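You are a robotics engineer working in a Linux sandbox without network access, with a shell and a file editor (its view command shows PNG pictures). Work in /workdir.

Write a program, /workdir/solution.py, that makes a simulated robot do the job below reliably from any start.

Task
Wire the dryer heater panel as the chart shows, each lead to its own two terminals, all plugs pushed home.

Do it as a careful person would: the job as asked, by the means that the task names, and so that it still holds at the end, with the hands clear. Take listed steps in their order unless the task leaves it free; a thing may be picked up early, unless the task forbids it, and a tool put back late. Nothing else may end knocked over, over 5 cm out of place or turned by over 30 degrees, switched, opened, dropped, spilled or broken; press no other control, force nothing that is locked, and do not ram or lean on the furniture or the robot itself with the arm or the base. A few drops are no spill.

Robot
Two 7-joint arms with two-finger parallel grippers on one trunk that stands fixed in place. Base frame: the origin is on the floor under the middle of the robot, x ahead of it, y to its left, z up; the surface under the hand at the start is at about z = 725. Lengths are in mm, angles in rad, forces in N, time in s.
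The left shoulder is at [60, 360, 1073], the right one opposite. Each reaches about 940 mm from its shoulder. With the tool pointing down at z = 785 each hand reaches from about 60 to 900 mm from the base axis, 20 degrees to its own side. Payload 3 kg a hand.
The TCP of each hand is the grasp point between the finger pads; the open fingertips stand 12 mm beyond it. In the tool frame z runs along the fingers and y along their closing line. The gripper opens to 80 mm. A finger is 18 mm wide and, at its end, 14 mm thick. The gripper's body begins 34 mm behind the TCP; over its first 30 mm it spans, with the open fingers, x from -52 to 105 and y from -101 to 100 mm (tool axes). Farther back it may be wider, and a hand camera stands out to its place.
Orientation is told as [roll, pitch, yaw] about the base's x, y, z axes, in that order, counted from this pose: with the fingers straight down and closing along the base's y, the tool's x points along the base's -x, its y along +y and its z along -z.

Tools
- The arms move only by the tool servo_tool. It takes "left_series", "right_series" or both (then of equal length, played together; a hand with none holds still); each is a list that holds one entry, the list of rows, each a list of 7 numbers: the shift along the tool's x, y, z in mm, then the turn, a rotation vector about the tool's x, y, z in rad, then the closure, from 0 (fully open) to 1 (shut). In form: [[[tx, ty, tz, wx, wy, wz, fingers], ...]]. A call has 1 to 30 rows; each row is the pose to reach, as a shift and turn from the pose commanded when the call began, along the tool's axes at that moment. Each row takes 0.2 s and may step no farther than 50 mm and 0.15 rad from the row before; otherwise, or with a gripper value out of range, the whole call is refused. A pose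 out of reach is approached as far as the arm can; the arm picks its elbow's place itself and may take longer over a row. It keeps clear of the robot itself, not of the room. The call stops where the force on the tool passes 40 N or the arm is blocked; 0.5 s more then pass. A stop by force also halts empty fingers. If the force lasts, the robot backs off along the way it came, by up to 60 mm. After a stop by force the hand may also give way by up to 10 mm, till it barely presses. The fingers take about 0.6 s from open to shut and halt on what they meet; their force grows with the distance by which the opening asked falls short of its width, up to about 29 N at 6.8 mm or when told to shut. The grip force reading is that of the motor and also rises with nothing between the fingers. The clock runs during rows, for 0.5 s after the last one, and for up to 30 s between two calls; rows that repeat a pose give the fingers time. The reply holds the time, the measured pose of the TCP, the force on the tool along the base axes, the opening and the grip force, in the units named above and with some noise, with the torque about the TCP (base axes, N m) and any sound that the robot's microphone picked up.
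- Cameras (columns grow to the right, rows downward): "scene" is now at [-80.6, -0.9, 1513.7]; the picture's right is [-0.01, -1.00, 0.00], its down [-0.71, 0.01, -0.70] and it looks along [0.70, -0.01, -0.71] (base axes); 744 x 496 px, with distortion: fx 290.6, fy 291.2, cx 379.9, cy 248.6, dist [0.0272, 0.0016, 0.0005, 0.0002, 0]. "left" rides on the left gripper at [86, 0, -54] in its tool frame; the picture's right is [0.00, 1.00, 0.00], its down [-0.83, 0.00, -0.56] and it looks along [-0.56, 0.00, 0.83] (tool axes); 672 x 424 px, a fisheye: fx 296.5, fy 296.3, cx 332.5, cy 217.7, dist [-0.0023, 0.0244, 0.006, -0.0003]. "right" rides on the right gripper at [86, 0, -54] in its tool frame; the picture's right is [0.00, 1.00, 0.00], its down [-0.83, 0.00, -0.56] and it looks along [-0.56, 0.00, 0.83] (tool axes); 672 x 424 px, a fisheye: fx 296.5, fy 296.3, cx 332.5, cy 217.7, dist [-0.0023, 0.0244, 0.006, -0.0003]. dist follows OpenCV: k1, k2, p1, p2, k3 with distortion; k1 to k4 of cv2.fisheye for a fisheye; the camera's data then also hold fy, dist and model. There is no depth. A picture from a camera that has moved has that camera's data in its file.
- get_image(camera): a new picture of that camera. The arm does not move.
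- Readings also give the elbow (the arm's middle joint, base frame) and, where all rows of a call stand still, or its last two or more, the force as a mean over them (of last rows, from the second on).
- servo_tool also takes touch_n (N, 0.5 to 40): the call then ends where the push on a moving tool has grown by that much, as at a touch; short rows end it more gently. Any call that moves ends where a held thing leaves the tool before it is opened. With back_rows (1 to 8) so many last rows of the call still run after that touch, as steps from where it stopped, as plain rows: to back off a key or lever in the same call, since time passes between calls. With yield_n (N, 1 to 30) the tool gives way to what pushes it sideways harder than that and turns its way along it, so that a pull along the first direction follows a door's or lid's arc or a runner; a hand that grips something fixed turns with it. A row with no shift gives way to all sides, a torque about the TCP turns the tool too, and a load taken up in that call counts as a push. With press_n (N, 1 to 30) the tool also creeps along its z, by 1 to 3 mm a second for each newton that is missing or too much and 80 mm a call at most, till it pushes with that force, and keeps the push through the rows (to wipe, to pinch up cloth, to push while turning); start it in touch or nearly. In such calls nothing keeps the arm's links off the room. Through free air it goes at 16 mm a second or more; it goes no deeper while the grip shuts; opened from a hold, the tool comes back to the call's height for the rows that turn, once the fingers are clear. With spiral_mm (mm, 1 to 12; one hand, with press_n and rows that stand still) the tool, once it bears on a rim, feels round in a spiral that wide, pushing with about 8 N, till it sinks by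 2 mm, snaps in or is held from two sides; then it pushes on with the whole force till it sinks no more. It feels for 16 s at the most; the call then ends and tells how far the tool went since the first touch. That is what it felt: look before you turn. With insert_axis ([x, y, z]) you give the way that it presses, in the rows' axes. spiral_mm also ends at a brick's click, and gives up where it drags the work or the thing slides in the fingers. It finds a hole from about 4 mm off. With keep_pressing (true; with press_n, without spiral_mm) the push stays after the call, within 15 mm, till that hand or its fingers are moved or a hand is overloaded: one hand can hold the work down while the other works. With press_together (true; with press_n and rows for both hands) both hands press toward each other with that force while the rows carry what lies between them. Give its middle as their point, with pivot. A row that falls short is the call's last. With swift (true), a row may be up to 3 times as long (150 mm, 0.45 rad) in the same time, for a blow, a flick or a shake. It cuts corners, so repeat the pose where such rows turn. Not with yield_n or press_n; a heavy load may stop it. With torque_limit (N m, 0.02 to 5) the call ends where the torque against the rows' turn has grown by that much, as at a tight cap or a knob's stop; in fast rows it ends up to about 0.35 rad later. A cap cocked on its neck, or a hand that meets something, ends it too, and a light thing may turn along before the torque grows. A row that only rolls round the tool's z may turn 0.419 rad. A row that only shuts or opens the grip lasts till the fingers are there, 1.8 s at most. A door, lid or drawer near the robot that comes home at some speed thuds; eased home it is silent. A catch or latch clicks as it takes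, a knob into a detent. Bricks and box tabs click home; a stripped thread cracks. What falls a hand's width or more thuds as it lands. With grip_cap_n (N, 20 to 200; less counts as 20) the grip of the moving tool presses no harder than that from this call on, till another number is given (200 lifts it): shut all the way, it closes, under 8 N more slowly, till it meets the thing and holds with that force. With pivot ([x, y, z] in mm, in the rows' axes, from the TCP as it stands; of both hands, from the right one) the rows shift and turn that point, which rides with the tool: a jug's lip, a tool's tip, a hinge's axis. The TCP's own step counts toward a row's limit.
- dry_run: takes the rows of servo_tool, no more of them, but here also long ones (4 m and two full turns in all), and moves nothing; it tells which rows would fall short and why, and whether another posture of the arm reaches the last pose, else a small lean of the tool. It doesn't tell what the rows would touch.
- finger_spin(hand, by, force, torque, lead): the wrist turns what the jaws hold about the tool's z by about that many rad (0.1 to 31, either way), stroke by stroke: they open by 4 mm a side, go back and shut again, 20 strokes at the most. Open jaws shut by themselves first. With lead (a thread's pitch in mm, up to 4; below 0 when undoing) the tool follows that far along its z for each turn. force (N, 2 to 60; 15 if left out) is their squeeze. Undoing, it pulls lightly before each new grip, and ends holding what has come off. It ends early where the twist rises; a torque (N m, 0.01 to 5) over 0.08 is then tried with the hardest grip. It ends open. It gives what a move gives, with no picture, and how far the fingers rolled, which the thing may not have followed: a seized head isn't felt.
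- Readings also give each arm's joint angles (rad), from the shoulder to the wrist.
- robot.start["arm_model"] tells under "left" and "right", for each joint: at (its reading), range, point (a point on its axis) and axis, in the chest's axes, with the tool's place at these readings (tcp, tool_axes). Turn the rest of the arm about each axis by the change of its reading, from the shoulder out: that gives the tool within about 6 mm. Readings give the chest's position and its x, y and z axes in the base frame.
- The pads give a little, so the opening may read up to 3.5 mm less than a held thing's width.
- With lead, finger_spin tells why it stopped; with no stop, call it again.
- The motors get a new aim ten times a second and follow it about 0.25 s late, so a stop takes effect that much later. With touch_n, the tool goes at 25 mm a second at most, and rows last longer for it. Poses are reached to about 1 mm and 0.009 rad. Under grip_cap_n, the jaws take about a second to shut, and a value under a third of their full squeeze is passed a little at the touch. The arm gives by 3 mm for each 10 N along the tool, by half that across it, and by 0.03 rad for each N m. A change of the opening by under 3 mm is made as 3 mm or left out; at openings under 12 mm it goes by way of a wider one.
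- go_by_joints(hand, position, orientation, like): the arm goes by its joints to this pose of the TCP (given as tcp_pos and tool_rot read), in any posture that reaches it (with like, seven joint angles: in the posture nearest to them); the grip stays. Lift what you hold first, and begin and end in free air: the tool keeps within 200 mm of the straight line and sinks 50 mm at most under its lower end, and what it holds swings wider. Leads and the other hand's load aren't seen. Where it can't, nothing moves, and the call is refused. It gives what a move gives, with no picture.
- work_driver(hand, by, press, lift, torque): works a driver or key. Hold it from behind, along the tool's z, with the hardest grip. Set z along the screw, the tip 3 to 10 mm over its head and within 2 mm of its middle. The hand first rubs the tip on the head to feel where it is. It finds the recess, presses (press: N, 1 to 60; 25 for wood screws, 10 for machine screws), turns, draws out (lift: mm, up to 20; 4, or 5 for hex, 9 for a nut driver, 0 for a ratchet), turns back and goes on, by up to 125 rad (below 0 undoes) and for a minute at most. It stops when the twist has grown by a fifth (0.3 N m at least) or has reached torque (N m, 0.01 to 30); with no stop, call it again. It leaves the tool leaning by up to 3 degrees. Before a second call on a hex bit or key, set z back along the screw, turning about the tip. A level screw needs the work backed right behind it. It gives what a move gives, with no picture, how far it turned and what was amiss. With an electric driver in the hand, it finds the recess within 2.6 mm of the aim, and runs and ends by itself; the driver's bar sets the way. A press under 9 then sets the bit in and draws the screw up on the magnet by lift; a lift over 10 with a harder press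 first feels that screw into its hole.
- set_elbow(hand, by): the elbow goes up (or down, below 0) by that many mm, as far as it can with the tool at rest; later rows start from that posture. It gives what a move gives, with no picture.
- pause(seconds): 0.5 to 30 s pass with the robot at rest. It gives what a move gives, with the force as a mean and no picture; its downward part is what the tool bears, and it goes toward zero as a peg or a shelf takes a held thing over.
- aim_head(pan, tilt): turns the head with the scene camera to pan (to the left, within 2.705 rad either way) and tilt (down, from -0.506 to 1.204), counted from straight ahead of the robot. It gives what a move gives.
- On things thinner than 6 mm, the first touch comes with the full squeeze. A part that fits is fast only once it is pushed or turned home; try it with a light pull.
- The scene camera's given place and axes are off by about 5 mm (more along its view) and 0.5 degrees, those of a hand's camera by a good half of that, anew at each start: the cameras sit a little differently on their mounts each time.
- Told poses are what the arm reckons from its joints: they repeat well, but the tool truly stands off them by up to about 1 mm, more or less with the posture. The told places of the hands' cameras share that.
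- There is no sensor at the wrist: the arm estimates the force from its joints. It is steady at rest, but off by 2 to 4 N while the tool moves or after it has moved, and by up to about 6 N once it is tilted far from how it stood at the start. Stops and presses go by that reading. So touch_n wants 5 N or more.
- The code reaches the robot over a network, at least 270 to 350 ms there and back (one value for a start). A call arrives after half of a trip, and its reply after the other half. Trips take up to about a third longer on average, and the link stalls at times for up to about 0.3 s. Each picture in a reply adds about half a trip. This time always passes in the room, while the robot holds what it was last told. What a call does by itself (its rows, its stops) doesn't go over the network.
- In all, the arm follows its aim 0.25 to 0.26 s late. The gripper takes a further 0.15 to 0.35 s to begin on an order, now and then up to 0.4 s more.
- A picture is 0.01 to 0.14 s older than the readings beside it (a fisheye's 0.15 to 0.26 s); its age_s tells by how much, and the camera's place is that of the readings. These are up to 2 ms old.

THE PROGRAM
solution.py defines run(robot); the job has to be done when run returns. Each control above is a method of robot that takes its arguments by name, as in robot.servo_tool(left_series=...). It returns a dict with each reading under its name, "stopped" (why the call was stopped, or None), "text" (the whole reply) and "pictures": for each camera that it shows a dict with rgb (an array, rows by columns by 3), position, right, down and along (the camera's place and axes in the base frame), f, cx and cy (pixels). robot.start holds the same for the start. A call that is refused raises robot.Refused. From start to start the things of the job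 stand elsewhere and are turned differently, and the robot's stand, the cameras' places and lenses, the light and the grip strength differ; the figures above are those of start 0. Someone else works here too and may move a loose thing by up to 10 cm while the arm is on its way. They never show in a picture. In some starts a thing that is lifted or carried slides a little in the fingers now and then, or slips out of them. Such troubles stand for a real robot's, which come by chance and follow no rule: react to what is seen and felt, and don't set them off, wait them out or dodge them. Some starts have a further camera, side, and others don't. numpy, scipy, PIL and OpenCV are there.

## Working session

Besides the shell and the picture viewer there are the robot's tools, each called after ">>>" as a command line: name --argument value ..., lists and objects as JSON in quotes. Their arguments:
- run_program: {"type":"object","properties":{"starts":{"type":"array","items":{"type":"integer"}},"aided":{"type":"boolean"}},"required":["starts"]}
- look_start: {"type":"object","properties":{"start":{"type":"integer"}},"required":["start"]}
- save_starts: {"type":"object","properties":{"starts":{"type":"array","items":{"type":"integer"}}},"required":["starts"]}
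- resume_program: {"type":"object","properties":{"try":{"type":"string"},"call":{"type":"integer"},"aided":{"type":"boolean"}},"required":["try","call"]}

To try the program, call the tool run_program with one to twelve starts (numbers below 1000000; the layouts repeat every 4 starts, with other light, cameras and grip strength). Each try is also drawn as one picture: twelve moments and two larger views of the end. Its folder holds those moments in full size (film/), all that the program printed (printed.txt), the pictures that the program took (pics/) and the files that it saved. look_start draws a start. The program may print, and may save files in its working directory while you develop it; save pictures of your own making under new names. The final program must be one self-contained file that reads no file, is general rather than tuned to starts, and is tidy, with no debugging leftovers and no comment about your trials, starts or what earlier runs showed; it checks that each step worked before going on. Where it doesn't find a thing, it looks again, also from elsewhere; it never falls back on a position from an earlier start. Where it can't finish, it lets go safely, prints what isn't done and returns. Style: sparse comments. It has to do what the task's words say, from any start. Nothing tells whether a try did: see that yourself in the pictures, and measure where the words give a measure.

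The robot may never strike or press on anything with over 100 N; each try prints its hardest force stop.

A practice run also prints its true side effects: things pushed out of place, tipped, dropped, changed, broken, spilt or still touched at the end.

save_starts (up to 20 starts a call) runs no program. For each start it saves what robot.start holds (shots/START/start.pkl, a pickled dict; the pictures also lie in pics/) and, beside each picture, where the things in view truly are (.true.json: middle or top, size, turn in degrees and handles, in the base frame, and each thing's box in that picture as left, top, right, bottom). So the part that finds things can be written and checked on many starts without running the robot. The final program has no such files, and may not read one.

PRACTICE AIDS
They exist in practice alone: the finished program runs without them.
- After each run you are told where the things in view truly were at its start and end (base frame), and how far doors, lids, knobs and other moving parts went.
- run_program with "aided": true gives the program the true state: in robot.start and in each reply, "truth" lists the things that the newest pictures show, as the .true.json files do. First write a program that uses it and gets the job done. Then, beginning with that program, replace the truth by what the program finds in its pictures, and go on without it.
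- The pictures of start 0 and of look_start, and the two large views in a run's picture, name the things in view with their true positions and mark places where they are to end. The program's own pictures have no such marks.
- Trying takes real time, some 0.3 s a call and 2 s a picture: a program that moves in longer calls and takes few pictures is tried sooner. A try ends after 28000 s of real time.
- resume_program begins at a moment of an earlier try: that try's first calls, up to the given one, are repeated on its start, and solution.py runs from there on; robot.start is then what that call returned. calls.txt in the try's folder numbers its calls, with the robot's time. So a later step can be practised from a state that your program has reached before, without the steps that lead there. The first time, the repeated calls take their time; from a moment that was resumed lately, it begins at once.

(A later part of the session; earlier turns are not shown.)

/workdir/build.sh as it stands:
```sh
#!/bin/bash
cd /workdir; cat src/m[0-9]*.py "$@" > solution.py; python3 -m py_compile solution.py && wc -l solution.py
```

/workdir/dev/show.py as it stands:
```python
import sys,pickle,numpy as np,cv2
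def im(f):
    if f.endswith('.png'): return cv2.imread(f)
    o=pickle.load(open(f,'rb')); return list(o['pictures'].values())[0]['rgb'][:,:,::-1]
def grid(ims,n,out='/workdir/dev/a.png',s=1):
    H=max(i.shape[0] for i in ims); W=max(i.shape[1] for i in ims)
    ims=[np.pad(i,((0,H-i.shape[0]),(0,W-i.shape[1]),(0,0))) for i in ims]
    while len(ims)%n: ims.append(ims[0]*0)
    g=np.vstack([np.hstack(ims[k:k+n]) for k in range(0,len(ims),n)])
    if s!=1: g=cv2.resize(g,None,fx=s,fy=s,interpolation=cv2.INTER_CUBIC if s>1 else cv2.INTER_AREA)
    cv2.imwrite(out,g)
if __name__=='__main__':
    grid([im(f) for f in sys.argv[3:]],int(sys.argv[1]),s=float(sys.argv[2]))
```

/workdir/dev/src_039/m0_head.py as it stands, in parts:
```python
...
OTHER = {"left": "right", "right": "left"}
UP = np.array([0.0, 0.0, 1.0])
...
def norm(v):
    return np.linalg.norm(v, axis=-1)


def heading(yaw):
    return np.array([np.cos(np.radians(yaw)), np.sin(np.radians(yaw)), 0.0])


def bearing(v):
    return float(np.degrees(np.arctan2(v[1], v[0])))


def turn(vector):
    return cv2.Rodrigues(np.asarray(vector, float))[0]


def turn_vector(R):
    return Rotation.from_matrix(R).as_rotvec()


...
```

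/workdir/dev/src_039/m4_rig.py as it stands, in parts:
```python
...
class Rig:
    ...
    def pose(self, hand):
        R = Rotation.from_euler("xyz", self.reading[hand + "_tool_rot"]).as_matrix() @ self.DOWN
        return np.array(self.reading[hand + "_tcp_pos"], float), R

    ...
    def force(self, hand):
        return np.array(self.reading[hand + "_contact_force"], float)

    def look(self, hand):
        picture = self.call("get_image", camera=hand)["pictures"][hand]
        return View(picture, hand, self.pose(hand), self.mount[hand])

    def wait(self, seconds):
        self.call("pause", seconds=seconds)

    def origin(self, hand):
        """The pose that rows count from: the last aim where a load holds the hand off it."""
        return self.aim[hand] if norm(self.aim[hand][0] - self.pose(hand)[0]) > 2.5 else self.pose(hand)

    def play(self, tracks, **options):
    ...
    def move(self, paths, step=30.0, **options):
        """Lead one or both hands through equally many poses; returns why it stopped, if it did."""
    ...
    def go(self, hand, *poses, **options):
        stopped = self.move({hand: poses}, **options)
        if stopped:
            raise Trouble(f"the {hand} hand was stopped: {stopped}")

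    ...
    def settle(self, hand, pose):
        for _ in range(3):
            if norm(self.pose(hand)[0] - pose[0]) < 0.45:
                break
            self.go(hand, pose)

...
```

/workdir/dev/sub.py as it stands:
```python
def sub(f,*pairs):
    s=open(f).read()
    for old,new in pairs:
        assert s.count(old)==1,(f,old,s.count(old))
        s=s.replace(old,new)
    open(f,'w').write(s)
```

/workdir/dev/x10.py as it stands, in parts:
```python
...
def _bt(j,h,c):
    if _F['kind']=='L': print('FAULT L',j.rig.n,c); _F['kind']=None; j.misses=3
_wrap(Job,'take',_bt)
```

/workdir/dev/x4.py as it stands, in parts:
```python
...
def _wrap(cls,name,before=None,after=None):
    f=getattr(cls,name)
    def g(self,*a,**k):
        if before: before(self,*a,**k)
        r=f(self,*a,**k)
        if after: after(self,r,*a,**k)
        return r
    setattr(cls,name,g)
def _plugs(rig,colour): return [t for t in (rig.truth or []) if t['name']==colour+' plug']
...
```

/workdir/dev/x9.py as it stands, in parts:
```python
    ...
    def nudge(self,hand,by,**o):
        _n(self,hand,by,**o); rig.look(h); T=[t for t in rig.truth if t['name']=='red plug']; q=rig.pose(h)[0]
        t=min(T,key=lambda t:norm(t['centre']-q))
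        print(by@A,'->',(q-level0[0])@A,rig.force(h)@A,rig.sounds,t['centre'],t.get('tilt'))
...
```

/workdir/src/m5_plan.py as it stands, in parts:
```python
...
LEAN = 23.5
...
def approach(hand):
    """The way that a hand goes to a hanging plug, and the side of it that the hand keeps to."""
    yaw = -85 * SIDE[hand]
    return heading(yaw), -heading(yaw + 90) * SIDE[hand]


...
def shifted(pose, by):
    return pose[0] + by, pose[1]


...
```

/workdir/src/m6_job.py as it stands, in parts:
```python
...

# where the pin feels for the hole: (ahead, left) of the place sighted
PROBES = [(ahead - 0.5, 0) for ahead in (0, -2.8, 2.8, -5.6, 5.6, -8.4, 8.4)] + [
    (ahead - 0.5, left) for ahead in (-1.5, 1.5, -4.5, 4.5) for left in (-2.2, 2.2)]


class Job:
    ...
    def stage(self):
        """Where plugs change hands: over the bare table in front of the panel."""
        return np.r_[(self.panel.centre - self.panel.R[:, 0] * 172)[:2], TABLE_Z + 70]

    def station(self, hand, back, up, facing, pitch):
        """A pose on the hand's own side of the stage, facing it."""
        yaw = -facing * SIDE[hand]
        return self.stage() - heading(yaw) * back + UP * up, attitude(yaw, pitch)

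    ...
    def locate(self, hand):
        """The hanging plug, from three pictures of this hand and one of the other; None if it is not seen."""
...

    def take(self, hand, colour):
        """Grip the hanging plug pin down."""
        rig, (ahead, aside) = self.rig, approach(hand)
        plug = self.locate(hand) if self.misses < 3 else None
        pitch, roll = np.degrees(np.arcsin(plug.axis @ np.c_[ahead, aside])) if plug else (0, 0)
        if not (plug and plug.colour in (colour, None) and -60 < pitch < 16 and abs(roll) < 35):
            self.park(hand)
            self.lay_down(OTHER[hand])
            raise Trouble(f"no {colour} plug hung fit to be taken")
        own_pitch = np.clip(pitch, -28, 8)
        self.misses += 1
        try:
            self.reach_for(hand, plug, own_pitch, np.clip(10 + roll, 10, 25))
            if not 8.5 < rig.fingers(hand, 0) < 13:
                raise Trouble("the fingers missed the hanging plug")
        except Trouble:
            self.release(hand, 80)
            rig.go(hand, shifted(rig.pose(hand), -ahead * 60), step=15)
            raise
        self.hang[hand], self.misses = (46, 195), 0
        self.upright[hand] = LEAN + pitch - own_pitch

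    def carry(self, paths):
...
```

```bash
cd /workdir; grep -h -E "hover|^   in|SLOW" runs/045_start5[0-5]/log.txt | cut -c1-150 | head -130
```

```text
   hover right ahead 3.0 left 0.2 down -2.2 tilt 1 gap 11.4 lean 24
   in 130 T9 right 70.0 shift [-0.5  0.4  0. ] end -12.3 3 -2.2/-2.3 -4.1/-6.7 P4+
   hover left ahead -0.7 left 0.1 down -1.5 tilt 2 gap 11.2 lean 24
   in 149 T8 left -90.0 shift [ 0.4 -0.7  0.6] end -11.5 2 -3.2/-6.1 P3+
   hover right ahead 2.1 left 0.1 down 2.3 tilt 1 gap 11.2 lean 24
   in 255 T10 right 80.0 shift [-0.6  0.5 -0.1] end -6.7 2 3.1/-1.8 P4+
   hover left ahead 1.0 left 0.5 down 0.4 tilt 1 gap 10.9 lean 24
   in 278 T5 left -40.0 shift [-0.3 -0.8  0.5] end -9.9 2 -0.7/-5.8 P4+
   in 382 T7 left -90.0 shift [ 0.2 -0.9  0.7] end -10.6 2 -1.0/-5.9 P4+
   in 409 T1 right 10.0 shift [ 0.6 -0.1  0.3] end -10.3 3 -1.1/-1.3 -3.0/-5.9 P4+
   hover right ahead 1.0 left 0.1 down -0.4 tilt 2 gap 11.2 lean 24
   in 524 T2 right 30.0 shift [ 0.6  0.1 -0.1] end -10.1 3 -0.7/-1.0 -1.9/-5.1 P4+
   hover left ahead 1.8 left -0.2 down 1.1 tilt 5 gap 10.9 lean 24
   in 556 T3 left 0.0 shift [0.2 0.1 0.7] end -10.0 2 -0.9/-2.3 P13+
   hover right ahead 2.8 left 0.2 down -0.1 tilt 1 gap 11.4 lean 24
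   in 660 T11 right 110.0 shift [-0.7  1.  -0.2] end -9.4 2 -1.2/-4.7 P3+
   hover left ahead 0.4 left 0.4 down 1.1 tilt 1 gap 11.4 lean 24
   in 682 T4 left 30.0 shift [0.1 0.6 1.7] end -6.1 2 -2.1/-7.5 P3+
   hover right ahead 2.6 left 0.4 down -0.9 tilt 0 gap 11.4 lean 24
   in 785 T12 right 90.0 shift [-0.8  0.9 -0.1] end -10.2 2 -0.1/-4.9 P3+
   hover left ahead 0.3 left 0.2 down 2.6 tilt 2 gap 11.2 lean 24
   in 806 T6 left 30.0 shift [0.4 0.8 0.7] end -7.3 2 1.8/-0.1 P4+
   hover right ahead 0.4 left -0.3 down 3.6 tilt 1 gap 11.2 lean 24
   in 118 T9 right 70.0 shift [-0.4 -0.3 -0.1] end -8.0 2 2.0/-2.1 P4+
   hover left ahead 2.9 left 0.1 down 2.1 tilt 1 gap 10.6 lean 24
   in 149 T8 left -90.0 shift [0.1 0.4 0.4] end -9.1 2 -0.2/-3.6 P13+
   hover right ahead 2.0 left -0.4 down 2.0 tilt 1 gap 11.2 lean 24
   in 251 T10 right 80.0 shift [-0.4 -0.1 -0.4] end -8.7 2 1.2/-3.2 P4+
   hover left ahead 2.1 left -0.5 down 5.2 tilt 2 gap 11.0 lean 24
   in 271 T5 left -40.0 shift [-0.9 -0.7  0.3] end -7.2 2 1.5/-1.6 P4+
   in 380 T7 left -90.0 shift [0.1 0.1 0.5] end -9.2 2 -1.1/-4.6 P3+
   in 403 T1 right 10.0 shift [ 0.5 -0.7 -0.1] end -8.7 2 -0.4/-3.8 P4+
   hover right ahead 1.4 left 1.2 down 2.3 tilt 3 gap 11.2 lean 24
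   hover right ahead 2.1 left -0.5 down 2.7 tilt 2 gap 11.2 lean 24
   in 977 T11 right 110.0 shift [-0.5  0.8 -0.1] end -9.5 2 0.1/-3.5 P3+
   hover left ahead 1.3 left 0.1 down 4.3 tilt 1 gap 11.2 lean 24
   in 999 T4 left -20.0 shift [-0.7 -0.3  0.3] end -7.4 2 0.6/-6.7 P0+
   hover right ahead 1.9 left 0.0 down 2.3 tilt 2 gap 11.2 lean 24
   in 1109 T12 right 90.0 shift [-0.1  0.7 -0.7] end -8.5 3 1.0/1.4 -0.3/-3.7 P3+
   hover left ahead 1.4 left -0.0 down 3.7 tilt 1 gap 11.2 lean 24
   in 1130 T6 left 30.0 shift [-0.5  0.3 -0. ] end -9.2 2 0.0/-3.4 P3+
   hover right ahead 0.0 left -0.4 down 1.9 tilt 1 gap 11.0 lean 24
   in 128 T9 right 70.0 shift [-0.1  0.5 -0.2] end -9.1 2 0.4/-3.1 P5+
   hover left ahead 3.3 left -0.6 down 2.5 tilt 1 gap 10.7 lean 24
   in 151 T8 left -90.0 shift [-0.2  0.2 -0.1] end -9.3 2 -0.1/-3.8 P4+
   hover right ahead 2.2 left -0.3 down 1.6 tilt 0 gap 11.0 lean 24
   in 262 T10 right 80.0 shift [-0.3  0.5 -0.1] end -9.0 3 0.4/0.4 0.9/-3.9 P4+
   hover left ahead 1.2 left -0.8 down 1.3 tilt 1 gap 11.0 lean 24
   in 282 T5 left -40.0 shift [-0.2 -0.3 -0.1] end -8.8 2 0.5/-3.7 P4+
   hover left ahead 110.0 left -64.5 down -79.9 tilt 2 gap 10.9 lean 24
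   in 387 T7 left -90.0 shift [-0.4  0.  -0.2] end -9.0 2 0.2/-7.3 P2+
   in 408 T1 right 10.0 shift [-0.1 -0.7  0. ] end -9.0 2 1.2/-3.2 P4+
   hover right ahead 0.3 left -1.1 down 3.9 tilt 3 gap 10.9 lean 24
   in 517 T2 right 30.0 shift [ 0.3 -0.4  0.1] end -8.1 2 2.0/-3.0 P4+
   hover left ahead 0.4 left -1.4 down 3.1 tilt 2 gap 10.9 lean 24
   in 539 T3 left 0.0 shift [-0.  -0.2  0.3] end -8.2 2 -0.4/-4.0 P3+
   hover right ahead 1.0 left 0.0 down 2.1 tilt 2 gap 11.0 lean 24
   in 646 T11 right 110.0 shift [ 0.2  1.  -0.3] end -9.2 3 0.2/0.2 0.9/-3.8 P3+
   hover left ahead 0.3 left -0.4 down 1.6 tilt 3 gap 11.0 lean 24
   in 675 T4 left 30.0 shift [ 0.6 -0.9  0.1] end -10.2 3 -0.3/-0.2 -0.5/-4.4 P4+
   hover right ahead -1.6 left 0.0 down 3.8 tilt 1 gap 11.0 lean 24
   in 785 T12 right 90.0 shift [-0.1  0.8 -0.4] end -8.0 2 -0.1/-2.8 P3+
   hover left ahead 0.9 left -0.2 down 4.0 tilt 1 gap 11.0 lean 24
   in 814 T6 left 30.0 shift [ 0.2 -0.8 -0. ] end -7.8 2 2.7/-2.0 P11+
   hover right ahead 2.4 left 1.3 down 1.9 tilt 2 gap 11.3 lean 24
   in 129 T9 right 70.0 shift [ 0.1 -0.8  0.3] end -9.5 2 -0.2/-4.1 P5+
   hover left ahead 1.8 left 0.1 down 2.1 tilt 0 gap 11.1 lean 24
   in 148 T8 left -90.0 shift [-0.1  0.6 -0.5] end -9.0 2 1.3/-3.5 P3+
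   hover right ahead 2.1 left 0.9 down 2.2 tilt 0 gap 11.1 lean 24
   in 251 T10 right 80.0 shift [-0.  -0.9  0.2] end -8.2 2 0.6/-3.8 P4+
   hover left ahead 2.2 left -0.0 down 4.1 tilt 1 gap 11.1 lean 24
   in 272 T5 left -40.0 shift [-0.1  0.5  0.1] end -8.6 2 0.3/-2.7 P4+
   in 374 T7 left -90.0 shift [-0.2  0.5 -0.1] end -8.4 2 1.7/-3.1 P4+
   in 396 T1 right 10.0 shift [-0.1 -0.4  0.3] end -8.9 2 0.9/-3.6 P4+
   hover right ahead -0.1 left 1.4 down 3.6 tilt 1 gap 11.1 lean 24
   in 504 T2 right 30.0 shift [ 0.5 -0.8  0.2] end -8.4 2 -0.5/-3.6 P4+
   hover left ahead 1.7 left 0.6 down 0.9 tilt 3 gap 11.1 lean 24
   in 523 T3 left 0.0 shift [-0.1  0.1  0.1] end -9.7 2 -2.2/-5.2 P3+
   hover right ahead 2.0 left -0.2 down 1.7 tilt 2 gap 11.3 lean 24
   in 634 T11 right 110.0 shift [-0.1 -0.5 -0. ] end -9.9 2 -1.0/-4.2 P3+
   hover left ahead -1.2 left 0.5 down 2.6 tilt 2 gap 11.3 lean 24
   in 656 T4 left 30.0 shift [ 0.3 -0.4 -0.1] end -9.1 2 0.3/-4.1 P3+
   hover right ahead 3.6 left 0.8 down 2.1 tilt 1 gap 11.1 lean 24
   in 769 T12 right 90.0 shift [-0.3 -0.7  0.1] end -7.6 3 0.8/0.6 -1.4/-8.6 P0+
   hover left ahead 0.6 left 0.4 down 0.5 tilt 2 gap 11.1 lean 24
   in 791 T6 left 30.0 shift [ 0.2 -0.4 -0. ] end -10.7 2 -2.7/-4.7 P4+
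   hover right ahead 2.5 left 0.1 down 2.4 tilt 1 gap 11.1 lean 24
   in 119 T9 right 70.0 shift [-0.1 -0.7  0. ] end -9.1 3 0.2/0.7 0.2/-3.9 P4+
   hover left ahead 3.4 left -0.1 down 2.4 tilt 2 gap 9.9 lean 24
   in 148 T8 left -90.0 shift [0.1 0.5 0.4] end -9.4 3 0.1/0.6 1.0/-3.4 P3+
   hover right ahead 1.7 left -0.7 down 4.4 tilt 0 gap 11.1 lean 24
   in 252 T10 right 80.0 shift [-0.1 -0.8  0.1] end -8.3 2 1.6/-2.2 P5+
   hover left ahead 1.5 left -0.2 down 3.3 tilt 2 gap 11.2 lean 24
   in 275 T5 left -40.0 shift [-0.1  0.6  0.2] end -8.1 2 0.2/-5.1 P3+
   in 382 T7 left -90.0 shift [-0.2  0.8  0.6] end -8.7 2 -1.4/-4.3 P3+
   in 405 T1 right 10.0 shift [-0.5 -0.9  0.2] end -8.3 2 -1.3/-7.7 P0+
   hover right ahead 1.0 left 0.1 down 3.1 tilt 0 gap 11.1 lean 24
   in 515 T2 right 30.0 shift [-0.4 -1.1 -0.1] end -8.7 2 -1.1/-4.1 P4+
   hover left ahead 2.0 left -0.4 down 2.7 tilt 3 gap 10.0 lean 24
   in 541 T3 left 0.0 shift [0.1 0.1 0.2] end -8.4 3 0.3/0.9 1.0/-7.3 P0+
   hover right ahead 1.9 left -0.3 down 2.2 tilt 1 gap 11.1 lean 24
   in 641 T11 right 110.0 shift [ 0.  -0.3  0.1] end -8.7 2 -0.8/-4.2 P3+
   hover left ahead 1.1 left -0.3 down 5.1 tilt 0 gap 11.1 lean 24
   in 660 T4 left 30.0 shift [-0.1 -0.2  0.5] end -7.2 2 0.6/-2.6 P3+
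   hover right ahead 1.3 left 0.2 down 4.0 tilt 1 gap 11.1 lean 24
   in 766 T12 right 90.0 shift [-0.  -0.5  0.2] end -7.5 2 -0.2/-2.9 P3+
   hover left ahead 1.1 left -0.4 down 3.2 tilt 1 gap 11.1 lean 24
   in 789 T6 left 30.0 shift [-0.3 -0.2  0.3] end -9.3 2 -1.0/-3.7 P4+
   hover right ahead 1.6 left -0.1 down 3.7 tilt 1 gap 10.9 lean 24
   in 129 T9 right 70.0 shift [-0.3  0.6  0.1] end -7.2 3 2.2/1.9 0.4/-3.2 P6+
   hover left ahead 2.3 left -0.6 down 3.0 tilt 1 gap 10.6 lean 24
   in 151 T8 left -90.0 shift [-0.1 -0.4 -0.1] end -7.8 2 1.9/-3.0 P3+
   hover right ahead 3.9 left -0.3 down 2.9 tilt 1 gap 10.9 lean 24
   in 261 T10 right 80.0 shift [-0.2  0.6  0.2] end -8.0 3 1.2/1.2 0.4/-1.6 P4+
   hover left ahead -0.1 left 0.3 down 3.0 tilt 0 gap 10.9 lean 24
   in 284 T5 left -40.0 shift [-0.  -0.7  0.1] end -8.4 2 -0.4/-3.4 P4+
   hover left ahead 109.1 left -63.6 down -81.3 tilt 1 gap 10.9 lean 24
   in 396 T7 left -90.0 shift [-0.2 -0.5  0.1] end -8.9 2 1.4/-3.1 P3+
   hover right ahead 2.4 left 0.2 down 3.6 tilt 0 gap 10.9 lean 24
   in 430 T1 right 10.0 shift [ 0.3  0.1 -0.2] end -8.9 2 1.3/-0.6 P12+
   hover right ahead 1.2 left -0.7 down 3.8 tilt 2 gap 10.6 lean 24
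   in 541 T2 right 30.0 shift [ 0.2  0.6 -0.3] end -7.2 2 2.0/-2.1 P5+
   hover left ahead 1.6 left 0.2 down 1.6 tilt 1 gap 10.6 lean 24
   in 576 T3 left 0.0 shift [ 0.3 -0.3  0.3] end -9.9 2 -0.7/-3.6 P15+
   hover right ahead 2.7 left 0.4 down 3.3 tilt 2 gap 10.9 lean 24
   in 678 T11 right 110.0 shift [-0.5  0.4  0.3] end -7.4 2 0.6/-3.0 P4+
   hover left ahead 0.2 left 0.1 down 2.1 tilt 0 gap 11.2 lean 24
   in 700 T4 left 30.0 shift [ 0.5 -0.1 -0. ] end -10.2 2 -0.8/-4.9 P3+
   hover right ahead 3.3 left -0.3 down 3.6 tilt 2 gap 10.9 lean 24
   in 814 T12 right 90.0 shift [0.4 0.5 0.3] end -6.6 3 2.5/2.4 2.8/-1.0 P4+
```

```bash
cd /workdir; sed -n '/===== red/,/===== orange/p' runs/045_start51/log.txt | grep -v "^   \[" | cut -c1-220 | head -50; cat dev/lg.sh; cat dev/env2.py; cat dev/x9.py | head -60
```

```text
===== red 422 848.0
   lifted 436 right [ 548.4 -267.1  739.6] 10.8 (58, 234.0)
   hang 453 left [ 1.3  6.4 -3.5] err [0.4 0.  1.5] tilt (1, 85.0) [-2.  3.] [96. 93. 84.] red
   pushed 1.4
   taken left ahead 2.8 left 0.4 down 4.4 tilt 13 gap 10.8 lean 24
   hang 482 right [-3.9  0.6 -2.2] err [ 0.2 -0.8  2.8] tilt (3, 92.0) [-2.  0.] [90. 87. 89.] red
   pushed 0.1
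   taken right ahead 1.9 left 0.2 down 2.0 tilt 11 gap 11.2 lean 24
   hover right ahead 1.4 left 1.2 down 2.3 tilt 3 gap 11.2 lean 24
   probes 0.6/0.9 0.8/0.9 0.7/0.6 0.7/0.6 0.3/0.1 0.2/-0.5
   probing right ahead -0.8 left 0.0 down 1.8 tilt 20 gap 10.1 lean 24
   press failed 597 0.6/0.9 0.8/0.9 0.7/0.6 0.7/0.6 0.3/0.1 0.2/-0.5 -1.9/-2.4 -1.1/-1.3 -1.2/-1.4 -1.3/-1.6 -2.0/-2.5 -2.3/-3.3 P21-
   pressed right ahead -4.7 left 0.9 down -4.5 tilt 63 gap 10.1 lean 24
Setback 599 red push_in<plug_first the plug did not go into terminal 2
   hang 619 right [-10.    4.    2.8] err [ 0.1 -0.3  2.8] tilt (9, 83.0) [2. 6.] [84. 89. 80.] red
   pushed 9.9
   pushed 19.9
Setback 634 red reach_for<take the hanging plug gave way to the gripper
   hang 655 right [-9.4  4.   1.7] err [-0.3 -0.3  2.7] tilt (9, 83.0) [2. 6.] [84. 89. 81.] red
   pushed 10.5
Setback 662 red reach_for<take the hanging plug gave way to the gripper
   hang 683 right [-10.    4.9   2.3] err [ 0.1 -0.4  2.3] tilt (9, 83.0) [2. 7.] [84. 89. 79.] red
   pushed 11.3
Setback 693 red reach_for<take the hanging plug gave way to the gripper
Setback 708 red take no red plug hung fit to be taken
   dragged [724.6 457.7 738. ] 36.0 [741.9 443.7 738. ]
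   lifted 731 left [747.4 442.5 740. ] 10.8 (58, 234.0)
   hang 748 right [11.7  0.4 17.1] err [-0.2  0.1  2.1] tilt (51, -160.0) [-32. -34.] [92. 56. 95.] red
   pushed 2.1
   pushed 3.8
   taken right ahead -1.2 left 0.1 down 3.7 tilt 43 gap 11.2 lean 14
   hang 781 left [ 22.4 -26.2   5.6] err [ 0.5 -0.5  1.6] tilt (6, -111.0) [3. 7.] [97. 77. 85.] red
   pushed 4.5
   pushed 10.4
Setback 795 red reach_for<take the hanging plug gave way to the gripper
   hang 816 left [ 21.9 -25.6   5.2] err [-0.   0.   2.2] tilt (6, -111.0) [3. 7.] [97. 79. 84.] red
   pushed 5.1
   pushed 10.3
Setback 827 red reach_for<take the hanging plug gave way to the gripper
   hang 848 left [ 22.2 -26.2   5.4] err [ 0.3 -0.5  1.4] tilt (6, -111.0) [3. 7.] [97. 77. 85.] red
   pushed 5.1
   pushed 10.6
Setback 862 red reach_for<take the hanging plug gave way to the gripper
   seated 5:7/112 10:46/111 8:4/85 9:48/86 1:33/105 7:30/86
===== orange 890 1745.2
===== red 1149 2259.9
   lifted 1163 right [ 721.5 -371.4  740.1] 10.1 (58, 234.0)
   hang 1180 left [-15.1   5.1  23.4] err [ 1.  -0.3  1.4] tilt (60, 0.0) [43. 33.] [84. 91. 90.] red
Setback 1191 red take no red plug hung fit to be taken
   lifted 1209 right [ 700.3 -316.6  739.8] 10.1 (58, 234.0)
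#!/bin/bash
sed 's/the commanded pose.*//; s/(the readings.*//; s/the force on the tool//; s/servo_tool //; s/stopped in //; s/  */ /g' /workdir/runs/$1/log.txt | grep -v "^ seated" | cut -c1-${2:-130}
import sys,glob,pickle,os,time
sys.path.insert(0,'/workdir/dev')
for _f in sorted(glob.glob('/workdir/src/m[0-9]*.py')): exec(compile(open(_f).read(),_f,'exec'))
from show import grid
np.set_printoptions(precision=2,suppress=True,linewidth=200)
ST=pickle.load(open('/workdir/shots/0/start.pkl','rb'))
ARM={h:Arm(ST,h) for h in HANDS}
def load(f,mount=None):
    d=pickle.load(open(f,'rb')); pic=dict(d['pic']); pic['rgb']=cv2.imdecode(pic['rgb'],1)
    v=View(pic,d['hand'],d['pose'],d['mount'] if mount is None else mount); v.d=d; v.f=f; return v
def startviews(i):
    s=pickle.load(open(f'/workdir/shots/{i}/start.pkl','rb'))
    return [View(s['pictures'][h],h,(np.array(s[h+'_tcp_pos']),Rotation.from_euler('xyz',s[h+'_tool_rot']).as_matrix()@Rig.DOWN)) for h in HANDS]
def bgr(v): return np.ascontiguousarray((v.rgb if hasattr(v,'rgb') else v)[:,:,::-1])
def run(robot):
    job=Job(robot); rig=job.rig; h='left'; rig.note='red'
    p,R=rig.pose(h); yaw=0; level0=(p-UP*12,R); A=np.c_[heading(yaw),heading(yaw+90),UP]
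    _n=Rig.nudge
    def nudge(self,hand,by,**o):
        _n(self,hand,by,**o); rig.look(h); T=[t for t in rig.truth if t['name']=='red plug']; q=rig.pose(h)[0]
        t=min(T,key=lambda t:norm(t['centre']-q))
        print(by@A,'->',(q-level0[0])@A,rig.force(h)@A,rig.sounds,t['centre'],t.get('tilt'))
    Rig.nudge=nudge
    level=shifted(level0,A@[-0.5,0,0]); print(job.probe(h,level),job.press(h,level,yaw,0)); job.firm_down(h)
```

```bash
cd /workdir; cat runs/046_start51/printed.txt | cut -c1-200 | head -60; cat runs/047_start55/printed.txt | cut -c1-200 | head -40; ls runs/045_start51 | head -20; sed -n 555,600p runs/045_start51/calls.txt | cut -c1-220
```

```text
29.19380709197421 [686.8 159.  803.6]
start [ 0.  0. 12.] [-0.3 -0.4  1.6] [] [690.0, 162.0, 793.0] 3 11.2
t0_0 [0.1 0.4 0.5] [-0.7  0.8  0.7] [] [691.0, 162.0, 781.0] 3 11.2
t-2_0 [-1.9 -0.3 -0.5] [0.1 1.  2.7] [] [689.0, 160.0, 780.0] 3 11.2
t2_0 [ 2.6 -0.3  1. ] [-1.   1.3 -0.3] [] [693.0, 163.0, 782.0] 3 11.0
t0_-1 [ 0.5 -1.9  0.7] [-0.8  1.4  0.8] [] [692.0, 160.0, 782.0] 3 11.0
t0_1 [-0.3  1.7  0.4] [-0.7  0.3  2. ] [] [690.0, 163.0, 781.0] 3 11.0
[-0.1  0.4 -3. ] -> [-0.4 -0.3 -5. ] [ 0.8 -1.8  6.4] [] [692.0, 49.0, 777.0] 5
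[-0.1  0.3 -3. ] -> [-0.4 -0.3 -5. ] [-1.5  0.2 12.4] [] [692.0, 49.0, 777.0] 5
[-0.1  0.3 -3. ] -> [-0.5 -0.3 -5.5] [-2.9  1.  16.9] [] [692.0, 49.0, 777.0] 5
[ 0.   0.3 -1.6] -> [-0.3 -0.2 -5.6] [-2.8 -0.4 18.5] [] [691.0, 49.0, 776.0] 5
[-0.2  0.2 -1. ] -> [-0.3 -0.2 -5.9] [-3.6  0.1 20.4] [] [691.0, 49.0, 776.0] 5
[ 1.3  0.2 -0.2] -> [-0.3 -0.3 -5.9] [-6.3  0.9 21.4] [] [692.0, 49.0, 776.0] 5
[1.3 0.3 0.2] -> [-0.3 -0.1 -9.4] [-7.1 -0.2 15.8] ['snap'] [691.0, 49.0, 773.0] 5
True True
[ 0.   0.  -2.1] -> [-0.3 -0.1 -9.4] [-7.1 -1.4 17.7] ['snap'] [691.0, 49.0, 773.0] 5
[ 0.   0.  -1.3] -> [-0.3 -0.1 -9.5] [-7.8 -0.8 20.9] ['snap'] [691.0, 49.0, 773.0] 5
[-2.  -1.7 10.6] -> [-0.3 -0.1 -9.4] [ 2.2 -3.4  0.6] ['snap'] [691.0, 49.0, 773.0] 5
calls.txt
film
film.png
log.txt
pics
printed.txt
solution.py
v0004_left_spot_panel.pkl
v0007_right_spot_panel.pkl
v0010_left_survey.pkl
v0012_left_survey.pkl
v0014_left_survey.pkl
v0016_left_survey.pkl
v0019_right_survey.pkl
v0021_right_survey.pkl
v0023_right_survey.pkl
v0026_left_study_chart.pkl
v0028_left_study_chart.pkl
v0033_left_find_lead.pkl
v0037_right_find_lead.pkl
555 1112.7 s servo_tool
556 1114.2 s servo_tool
557 1115.3 s servo_tool
558 1116.3 s servo_tool
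559 1117.4 s servo_tool
560 1118.5 s servo_tool
561 1122.2 s servo_tool
562 1125.1 s servo_tool
563 1126.5 s servo_tool
564 1127.5 s servo_tool
565 1128.6 s servo_tool
566 1129.6 s servo_tool
567 1130.7 s servo_tool
568 1134.5 s servo_tool
569 1137.7 s servo_tool
570 1139.3 s servo_tool
571 1140.4 s servo_tool
572 1141.4 s servo_tool
573 1142.5 s servo_tool
574 1143.6 s servo_tool
575 1147.6 s servo_tool
576 1150.7 s servo_tool
577 1152.1 s servo_tool
578 1153.5 s servo_tool
579 1155.0 s servo_tool
580 1156.4 s servo_tool
581 1157.7 s servo_tool
582 1158.9 s servo_tool
583 1160.0 s servo_tool
584 1161.0 s servo_tool
585 1162.0 s servo_tool
586 1163.0 s servo_tool
587 1164.0 s servo_tool
588 1165.5 s servo_tool
589 1166.8 s servo_tool
590 1167.8 s servo_tool
591 1169.4 s servo_tool
592 1170.9 s servo_tool
593 1172.1 s servo_tool
594 1173.3 s servo_tool
595 1174.9 s servo_tool
596 1176.3 s servo_tool
597 1177.6 s servo_tool
598 1177.9 s get_image
599 1181.0 s servo_tool
600 1181.4 s get_image
```

```bash
cd /workdir; tail -22 runs/046_start51/solution.py | cut -c1-240; head -3 runs/046_start51/calls.txt; grep -n "get_image" runs/045_start51/calls.txt | awk -F'[: ]' '$2>490 && $2<600' ; ls runs/045_start51 | grep -E "v05"
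```

```text
_MODEL = {'left': {'at': [0.15882, 0.20525, 0.11414, 1.98165, -0.02845, 0.95644, 0.28658], 'range': [[-2.86234, 2.86234], [-1.72788, 1.72788], [-2.86234, 2.86234], [0.10472, 3.03687], [-2.86234, 2.86234], [-0.57596, 3.12414], [-3.64774, 2.0
_init = Rig.__init__
def _resumed(self, robot):
    if 'arm_model' not in robot.start:
        robot.start['arm_model'] = _MODEL
    _init(self, robot)
    self.opening = {h: (0 if self.gap(h) < 14 else min(80, self.gap(h))) for h in HANDS}
Rig.__init__ = _resumed
def run(robot):
    job=Job(robot); rig=job.rig; h='right'; rig.note='red'
    p,R=rig.pose(h); yaw=bearing(R[:,2]); level0=(p-UP*12,R); A=np.c_[heading(yaw),heading(yaw+90),UP]
    def show(tag):
        rig.look(h,tag); T=[t for t in rig.truth if t['name']=='red plug']; q=rig.pose(h)[0]
        t=min(T,key=lambda t:norm(t['centre']-q))
        print(tag,(q-level0[0])@A,rig.force(h)@A,rig.sounds,t['centre'],t.get('tilt'),rig.gap(h))
    print(yaw,p); show('start')
    for a,l in ((0,0),(-2,0),(2,0),(0,-1.5),(0,1.5)):
        level=shifted(level0,A@[a,l,0])
        rig.go(h,shifted(level,UP*8),step=10); rig.settle(h,shifted(level,UP*8))
        rig.move({h:[shifted(level,-UP*11)]},step=1.0,touch_n=6); show('t%d_%d'%(a,l))
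        rig.go(h,rig.pose(h),(np.r_[rig.pose(h)[0][:2],level[0][2]+8],R),step=5)
1 2.1 s go_by_joints
2 4.3 s go_by_joints
3 7.7 s go_by_joints
492:492 981.7 s get_image
496:496 1009.3 s get_image
498:498 1011.3 s get_image
499:499 1011.9 s get_image
538:538 1079.1 s get_image
598:598 1177.9 s get_image
v0538_right_probing.pkl
v0598_right_pressed.pkl
```

```bash
cd /workdir; cat > dev/x11.py <<'EOF'
def run(robot):
    job=Job(robot); rig=job.rig; h='right'; rig.note='red'
    p,R=rig.pose(h); yaw=bearing(R[:,2]); level0=(p-UP*12,R); A=np.c_[heading(yaw),heading(yaw+90),UP]
    def show(tag,level):
        rig.look(h,tag); T=[t for t in rig.truth if t['name']=='red plug']; q=rig.pose(h)[0]
        t=min(T,key=lambda t:norm(t['centre']-q))
        print(tag,(q-level[0])@A,rig.force(h)@A,np.degrees(turn_vector(rig.pose(h)[1]@R.T))@A,rig.sounds,(t['centre']-q)@A,t.get('tilt'))
    show('start',level0)
    def up(level): rig.go(h,rig.pose(h),(np.r_[rig.pose(h)[0][:2],level[0][2]+8],R),step=5)
    for mode in 'CCBBAA':
        level=shifted(level0,A@[4.5,0,0])
        rig.go(h,shifted(level,UP*8),step=10); rig.settle(h,shifted(level,UP*8))
        rig.move({h:[shifted(level,-UP*11)]},step=1.0,touch_n=6); show(mode+' touch',level)
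        if mode=='A': rig.move({h:[shifted(level,-UP*17)]},step=1.0,touch_n=12)
        if mode=='B':
            for _ in range(2):
                rig.nudge(h,-(rig.pose(h)[0]-level[0])*[1,1,0]-UP*np.clip(0.4*(12-rig.force(h)[2]),0,3)); print(rig.force(h)@A)
        if mode=='C': print(rig.play({h:[rig.origin(h)]*8},press_n=11,insert_axis=(R.T@-UP).tolist()))
        show(mode+' firm',level)
        up(level); show(mode+' up',level)
EOF
./build.sh src/dbg.py dev/x11.py
```

```text
1476 solution.py
```

>>> resume_program --try "045_start51" --call 499 --aided true

```text
start 51: the program ran to its end; ended at 1085 s after 59 calls; force stops 0; side effects: heater red lead a is still touched; heater red lead b is still touched; heater red lead is still touched; picture: runs/048_start51/film.png
truly, at the start (base frame, mm): red lead middle [679.0, -275.0, 728.0]; red plug middle [545.0, -266.0, 730.0], turned -177.0 degrees; red plug middle [814.0, -281.0, 730.0], turned 172.0 degrees; orange lead middle [766.0, 412.0, 728.0]; orange plug middle [635.0, 443.0, 730.0], turned 173.0 degrees; orange plug middle [898.0, 383.0, 730.0], turned 160.0 degrees; yellow lead middle [751.0, 272.0, 728.0]; yellow plug middle [620.0, 303.0, 730.0], turned 173.0 degrees; yellow plug middle [882.0, 241.0, 730.0], turned 159.0 degrees; blue lead middle [695.0, 376.0, 728.0]; blue plug middle [572.0, 431.0, 730.0], turned 164.0 degrees; blue plug middle [819.0, 323.0, 730.0], turned 151.0 degrees; purple lead middle [735.0, -226.0, 728.0]; purple plug middle [601.0, -219.0, 730.0], turned -176.0 degrees; purple plug middle [870.0, -232.0, 730.0], turned 170.0 degrees; white lead middle [707.0, -358.0, 728.0]
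truly, at the end (base frame, mm): red lead middle [717.0, 205.0, 881.0]; red plug middle [695.0, 164.0, 789.0], turned 40.0 degrees; red plug middle [724.0, 285.0, 868.0], turned 63.0 degrees; orange lead middle [766.0, 412.0, 728.0]; orange plug middle [635.0, 443.0, 730.0], turned 173.0 degrees; orange plug middle [898.0, 383.0, 730.0], turned 160.0 degrees; yellow lead middle [751.0, 272.0, 728.0]; yellow plug middle [620.0, 303.0, 730.0], turned 173.0 degrees; yellow plug middle [882.0, 241.0, 730.0], turned 159.0 degrees; blue lead middle [741.0, -35.0, 824.0]; blue plug middle [690.0, -101.0, 772.0], turned -43.0 degrees; blue plug middle [790.0, 11.0, 773.0], turned -99.0 degrees; purple lead middle [788.0, 100.0, 841.0]; purple plug middle [790.0, 49.0, 772.0], turned 82.0 degrees; purple plug middle [790.0, 161.0, 772.0], turned 60.0 degrees; white lead middle [748.0, 176.0, 832.0]
start [ 0.  0. 12.] [-0.3 -0.4  1.6] [0. 0. 0.] [] [  4.3   1.  -10.6] 3
C touch [ 0.5 -0.3  1.1] [-1.5  0.4  1.7] [0. 0. 0.] [] [  4.7   0.6 -10.7] 3
None
C firm [ 1.2 -0.1  0.7] [-1.6  0.4 11.1] [ 0.1 -0.4 -0. ] [] [  4.9  -0.1 -10.3] 3
C up [ 0.3 -0.   0.9] [-1.6  0.7  2.4] [-0.   0.1  0.1] [] [  4.9   0.4 -10.5] 2
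C touch [-0.9  0.4  0.9] [-0.8  0.9  1.6] [-0.   0.1 -0.1] [] [  5.3   0.4 -10.5] 2
None
C firm [-0.1  0.4  1.1] [-3.6  1.  10. ] [ 0.1 -0.2 -0. ] [] [  4.4   0.4 -10.7] 1
C up [-0.5 -0.1  1. ] [-0.3  0.7  1.3] [-0.1  0.5  0. ] [] [  4.3  -0.  -10.6] 1
B touch [-0.3 -0.2  1. ] [-0.2  1.   1.3] [-0.1  0.5  0. ] [] [  4.2   0.1 -10.6] 1
[-2.2  0.4  5.7]
[-2.9 -0.1  9.5]
B firm [0.5 0.2 0.7] [-2.9 -0.1  9.5] [-0.1  0.3 -0.1] [] [  3.8   0.6 -10.3] 1
B up [ 0.1 -0.2  7.7] [-0.8  1.2 -1. ] [ 0.1 -0.1  0.1] [] [  4.2   1.  -10.3] 1
B touch [0.6 0.1 0.8] [0.4 0.5 0.7] [ 0.1 -0.2  0.1] [] [  4.6   0.2 -10.4] 1
[0.1 0.8 5.7]
[-1.4  0.6  8.3]
B firm [-0.   0.5  1. ] [-1.4  0.6  8.3] [-0.3 -0.2  0.1] [] [  4.3   0.3 -10.6] 1
B up [-0.6  0.4  7.4] [ 0.6  0.8 -0.2] [-0.2  0.4 -0.3] [] [  4.    0.8 -10. ] 2
A touch [ 0.5 -0.1  0.9] [0.6 0.8 0.8] [ 0.   0.  -0.1] [] [  4.7   0.5 -10.5] 1
A firm [0.5 0.1 0.8] [-0.2  0.7  1.6] [ 0.  -0.3 -0.1] [] [  3.8   0.7 -10.4] 2
A up [-0.  -1.   7.7] [ 0.4 -0.1 -0.6] [0.3 0.1 0. ] [] [  4.7   0.5 -11.3] 2
A touch [0.5 0.1 0.9] [-0.4  1.4  2.1] [ 0.2 -0.3  0. ] [] [  3.8   0.7 -10.5] 1
A firm [0.8 0.  0.8] [-0.2  1.1  3.4] [ 0.1 -0.3 -0. ] [] [  4.4   0.3 -10.4] 2
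A up [1.  0.1 7.5] [0.3 2.  0.1] [-0.1  0.4  0. ] [] [  4.2   0.2 -10.1] 3
```

```bash
cd /workdir; cat > /tmp/e.py <<'EOF'
exec(open('dev/sub.py').read())
sub('src/m6_job.py',
('''# where the pin feels for the hole: (ahead, left) of the place sighted
PROBES = [(ahead - 0.5, 0) for ahead in (0, -2.8, 2.8, -5.6, 5.6, -8.4, 8.4)] + [
    (ahead - 0.5, left) for ahead in (-1.5, 1.5, -4.5, 4.5) for left in (-2.2, 2.2)]
''','''# Where the pin feels for the hole: (ahead, left) of the place sighted, from the middle outward.
PROBES = sorted(((ahead - 1.1, 1.7 * row) for row in (-1, 0, 1) for ahead in range(abs(row) - 6, 7, 2)),
                key=lambda spot: np.hypot(spot[0] + 1.2, 1.8 * spot[1]))
'''),
('''    def take(self, hand, colour):
        """Grip the hanging plug pin down."""
        rig, (ahead, aside) = self.rig, approach(hand)
        plug = self.locate(hand) if self.misses < 3 else None
        pitch, roll = np.degrees(np.arcsin(plug.axis @ np.c_[ahead, aside])) if plug else (0, 0)
''','''    def present(self, hand, plug):
        """Turn the other hand, so that a plug on a kinked cord points its pin away from this hand."""
        rig, holder = self.rig, OTHER[hand]
        angle = (bearing(approach(hand)[0]) - bearing(plug.axis)) % 360 - 180
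        spin, (p, R) = turn(UP * np.radians(np.clip(angle, -70, 70))), rig.pose(holder)
        pose = self.stage() + spin @ (p - plug.middle), spin @ R
        rig.go(hand, self.station(hand, 190, 90, 85, 55), step=20)
        rig.go(holder, pose, step=3)
        rig.settle(holder, pose)
        rig.wait(4)
        plug.middle, plug.axis, plug.views = self.stage(), spin @ plug.axis, [rig.look(holder)]

    def take(self, hand, colour):
        """Grip the hanging plug pin down."""
        rig, (ahead, aside) = self.rig, approach(hand)
        plug = self.locate(hand) if self.misses < 4 else None
        if plug and abs(plug.axis @ aside) > 0.3:
            self.present(hand, plug)
        pitch, roll = np.degrees(np.arcsin(plug.axis @ np.c_[ahead, aside])) if plug else (0, 0)
'''),
('''        own_pitch = np.clip(pitch, -28, 8)
''','''        own_pitch = max(min(pitch, 0) - 3 * self.misses, -28)
'''),
('''np.clip(10 + roll, 10, 25))''','''np.clip(10 + roll, min(10, 14 + own_pitch), 25))'''),
('''        self.upright[hand] = LEAN + pitch - own_pitch
''','''        self.upright[hand] = min(LEAN + pitch - own_pitch, 33)
'''),
)
EOF
python3 /tmp/e.py; python3 -c "
exec(open('/workdir/dev/env2.py').read())
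print([(round(a,1),round(b,1)) for a,b in PROBES])
"; grep -h "   hang" runs/043_*/log.txt runs/045_start5[02345]/log.txt | python3 -c "
import sys,re,numpy as np
R=[]
for l in sys.stdin:
    m=re.search(r'hang \d+ (\w+) .* \[\s*(-?\d+)\.\s+(-?\d+)\.\] \[',l)
    if m:
        s=1 if m[1]=='left' else -1
        R.append((int(m[2]),-s*int(m[3])))
R=np.array(R); print(len(R)); print(np.percentile(R,[0,5,25,50,75,95,100],axis=0).T)
"
```

```text
[(-1.1, 0.0), (-3.1, 0.0), (0.9, 0.0), (-2.1, -1.7), (-2.1, 1.7), (-0.1, -1.7), (-0.1, 1.7), (-5.1, 0.0), (2.9, 0.0), (-4.1, -1.7), (-4.1, 1.7), (1.9, -1.7), (1.9, 1.7), (-6.1, -1.7), (-6.1, 1.7), (-7.1, 0.0), (3.9, -1.7), (3.9, 1.7), (4.9, 0.0)]
173
[[-40.  -15.4  -3.   -1.    1.    5.4  22. ]
 [-45.  -42.  -24.   -6.   -3.    0.    0. ]]
```

```bash
cd /workdir; for d in runs/043_* runs/045_start5[02345]; do python3 - $d <<'EOF'
import sys,re
L=open(sys.argv[1]+'/log.txt').read().split('\n')
for i,l in enumerate(L):
    m=re.search(r'hang \d+ (\w+) .* \[\s*(-?\d+)\.\s+(-?\d+)\.\] \[',l)
    if m and abs(int(m[2]))>=12:
        nxt=[x.strip()[:70] for x in L[i+1:i+8] if 'taken' in x or 'Setback' in x][:1]
        print(sys.argv[1][5:],m[1],m[2],m[3],nxt)
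EOF
done; grep -c Setback runs/043_*/log.txt runs/045*/log.txt; grep -h "   hang" runs/043_start40/log.txt | cut -c1-120
```

```text
043_start40 right 13 -19 ['taken right ahead 4.0 left 0.2 down 4.7 tilt 23 gap 9.9']
043_start40 left -40 29 ['Setback 703 blue take no blue plug hung fit to be taken']
043_start40 left -16 42 ['Setback 863 blue take no blue plug hung fit to be taken']
043_start40 left -39 30 ['Setback 1616 red take no red plug hung fit to be taken']
043_start40 left -24 40 ['Setback 1695 red take no red plug hung fit to be taken']
043_start40 left -30 32 ['taken left ahead 1.4 left -0.6 down 5.2 tilt 46 gap 9.9']
043_start40 right 21 -12 ['taken right ahead 3.4 left -0.6 down 5.3 tilt 22 gap 9.9']
043_start41 right 15 -38 ['taken right ahead 5.2 left -0.2 down 8.0 tilt 51 gap 11.0']
043_start41 left -13 18 ['taken left ahead 0.4 left 0.1 down 4.3 tilt 26 gap 9.9']
043_start42 left -15 36 ['taken left ahead -1.4 left 0.3 down 5.9 tilt 51 gap 9.8']
043_start42 left 13 45 ['Setback 895 red take no red plug hung fit to be taken']
043_start42 left 22 45 ['Setback 935 red take no red plug hung fit to be taken']
043_start42 right -12 -22 ['taken right ahead 1.5 left 0.9 down 4.2 tilt 82 gap 10.9']
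043_start42 right -12 -24 ['taken right ahead 3.8 left 0.8 down 7.4 tilt 77 gap 9.8']
043_start43 right -15 -43 ['Setback 1324 yellow take no yellow plug hung fit to be taken']
043_start44 left -12 36 ['taken left ahead 2.6 left 0.3 down 6.6 tilt 43 gap 10.7']
043_start44 left -15 40 ['Setback 805 red take no red plug hung fit to be taken']
043_start44 left -23 42 ['Setback 925 red take no red plug hung fit to be taken']
043_start44 left -33 36 ['Setback 965 red take no red plug hung fit to be taken']
043_start44 left -39 29 ['Setback 1005 red take no red plug hung fit to be taken']
043_start45 right -12 -33 ['taken right ahead 2.2 left -0.5 down 6.0 tilt 46 gap 9.7']
043_start45 right -31 -42 ['Setback 1484 yellow take no yellow plug hung fit to be taken']
runs/043_start40/log.txt:24
runs/043_start41/log.txt:24
runs/043_start42/log.txt:24
runs/043_start43/log.txt:24
runs/043_start44/log.txt:24
runs/043_start45/log.txt:24
runs/045_start50/log.txt:0
runs/045_start51/log.txt:24
runs/045_start52/log.txt:0
runs/045_start53/log.txt:0
runs/045_start54/log.txt:0
runs/045_start55/log.txt:0
   hang 83 left [ 5.6  0.2 -3.1] err [ 1.6 -1.2  1.9] tilt 2 [-3.  5.] [97. 82. 90.] purple
   hang 104 right [-1.8  5.4 -1.9] err [ 1.3 -1.   1.1] tilt 4 [-3. -2.] [93. 94. 90.] purple
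   hang 191 right [ 1.9 -9.7 -3.8] err [ 0.9 -1.   1.2] tilt 1 [ 0. -6.] [96. 89. 89.] blue
   hang 219 left [ 1.8  0.  -5.8] err [ 0.8 -1.4  2.2] tilt 4 [0. 6.] [96. 91. 88.] blue
   hang 354 right [6.1 4.6 9.4] err [ 1.1 -0.8  1.4] tilt 20 [ -2. -18.] [97. 69. 93.] blue
   hang 415 left [ 0.7 -8.  13.6] err [0.7 0.6 2.6] tilt 45 [-5. 38.] [83. 68. 93.] blue
   hang 461 left [-38.7 -31.1  24.6] err [ 1.3 -0.4  0.6] tilt 53 [-9. 45.] [48. 75. 87.] blue
   hang 501 left [-28.5 -23.7  24.7] err [ 1.5 -1.1  3.7] tilt 53 [ 0. 32.] [39. 80. 83.] blue
   hang 529 right [-0.8 16.8  7.7] err [ 1.3 -1.5  1.7] tilt 24 [ 13. -19.] [96. 82. 95.] blue
   hang 692 left [-20.8 -21.9  21.9] err [ 0.2 -0.3  0.9] tilt 61 [-40.  29.] [70. 96. 85.] blue
   hang 812 left [-37.7 -33.1  16.1] err [1.3 0.6 1.1] tilt 54 [-9. 45.] [51. 76. 82.] blue
   hang 852 left [-31.1 -23.4  37.9] err [1.  0.2 0.9] tilt 54 [-16.  42.] [63. 82. 85.] blue
   hang 1118 left [ 3.3  1.9 -3.3] err [ 1.3 -0.5  1.7] tilt 2 [-1.  9.] [97. 86. 88.] red
   hang 1139 right [-1.   3.6  0.3] err [ 1.  -0.8  2.3] tilt 4 [-2. -6.] [94. 92. 90.] red
   hang 1168 left [ 1.3 -5.9 12.1] err [ 1.3 -0.3  3.1] tilt 44 [ 5. 34.] [83. 75. 93.] red
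   hang 1292 left [  2.6 -10.9  11.7] err [ 1.6 -0.3  1.7] tilt 45 [ 8. 36.] [87. 75. 94.] red
   hang 1440 left [ 6.6 -9.7 12.5] err [ 0.6 -1.1  1.5] tilt 44 [ 9. 34.] [87. 72. 95.] red
   hang 1605 left [  8.9 -11.9  22.4] err [ 0.9 -0.3  1.4] tilt 59 [-39.  30.] [87. 66. 89.] red
   hang 1684 left [ 34.4 -47.2  18.3] err [0.4 0.4 2.3] tilt 57 [-24.  40.] [71. 54. 68.] red
   hang 1724 left [ 37.7 -22.4  23.4] err [ 0.7  1.2 -0.6] tilt 54 [-30.  32.] [67. 59. 75.] red
   hang 1746 right [17.8 24.3  5.9] err [ 0.8 -1.   0.9] tilt 25 [ 21. -12.] [92. 58. 83.] red
```

```bash
cd /workdir; sed -i "s/^KINDS=.*/KINDS=['R1','L','R2','G','R1','H','R2','F1']/" dev/x10.py; cat >> dev/x4.py <<'EOF'
_wrap(Job,'present',None,lambda j,r,h,p:print('   presented',j.rig.n,np.degrees(np.arcsin(p.axis[:2])).round(),[(t['centre']-j.stage(),t['tilt'],t['yaw']) for t in _plugs(j.rig,j.rig.note) if t['centre'][2]<900]))
EOF
sed -i "s/j.misses=3/j.misses=4/" dev/x10.py; ./build.sh src/dbg.py dev/x4.py dev/x10.py
```

```text
1592 solution.py
```

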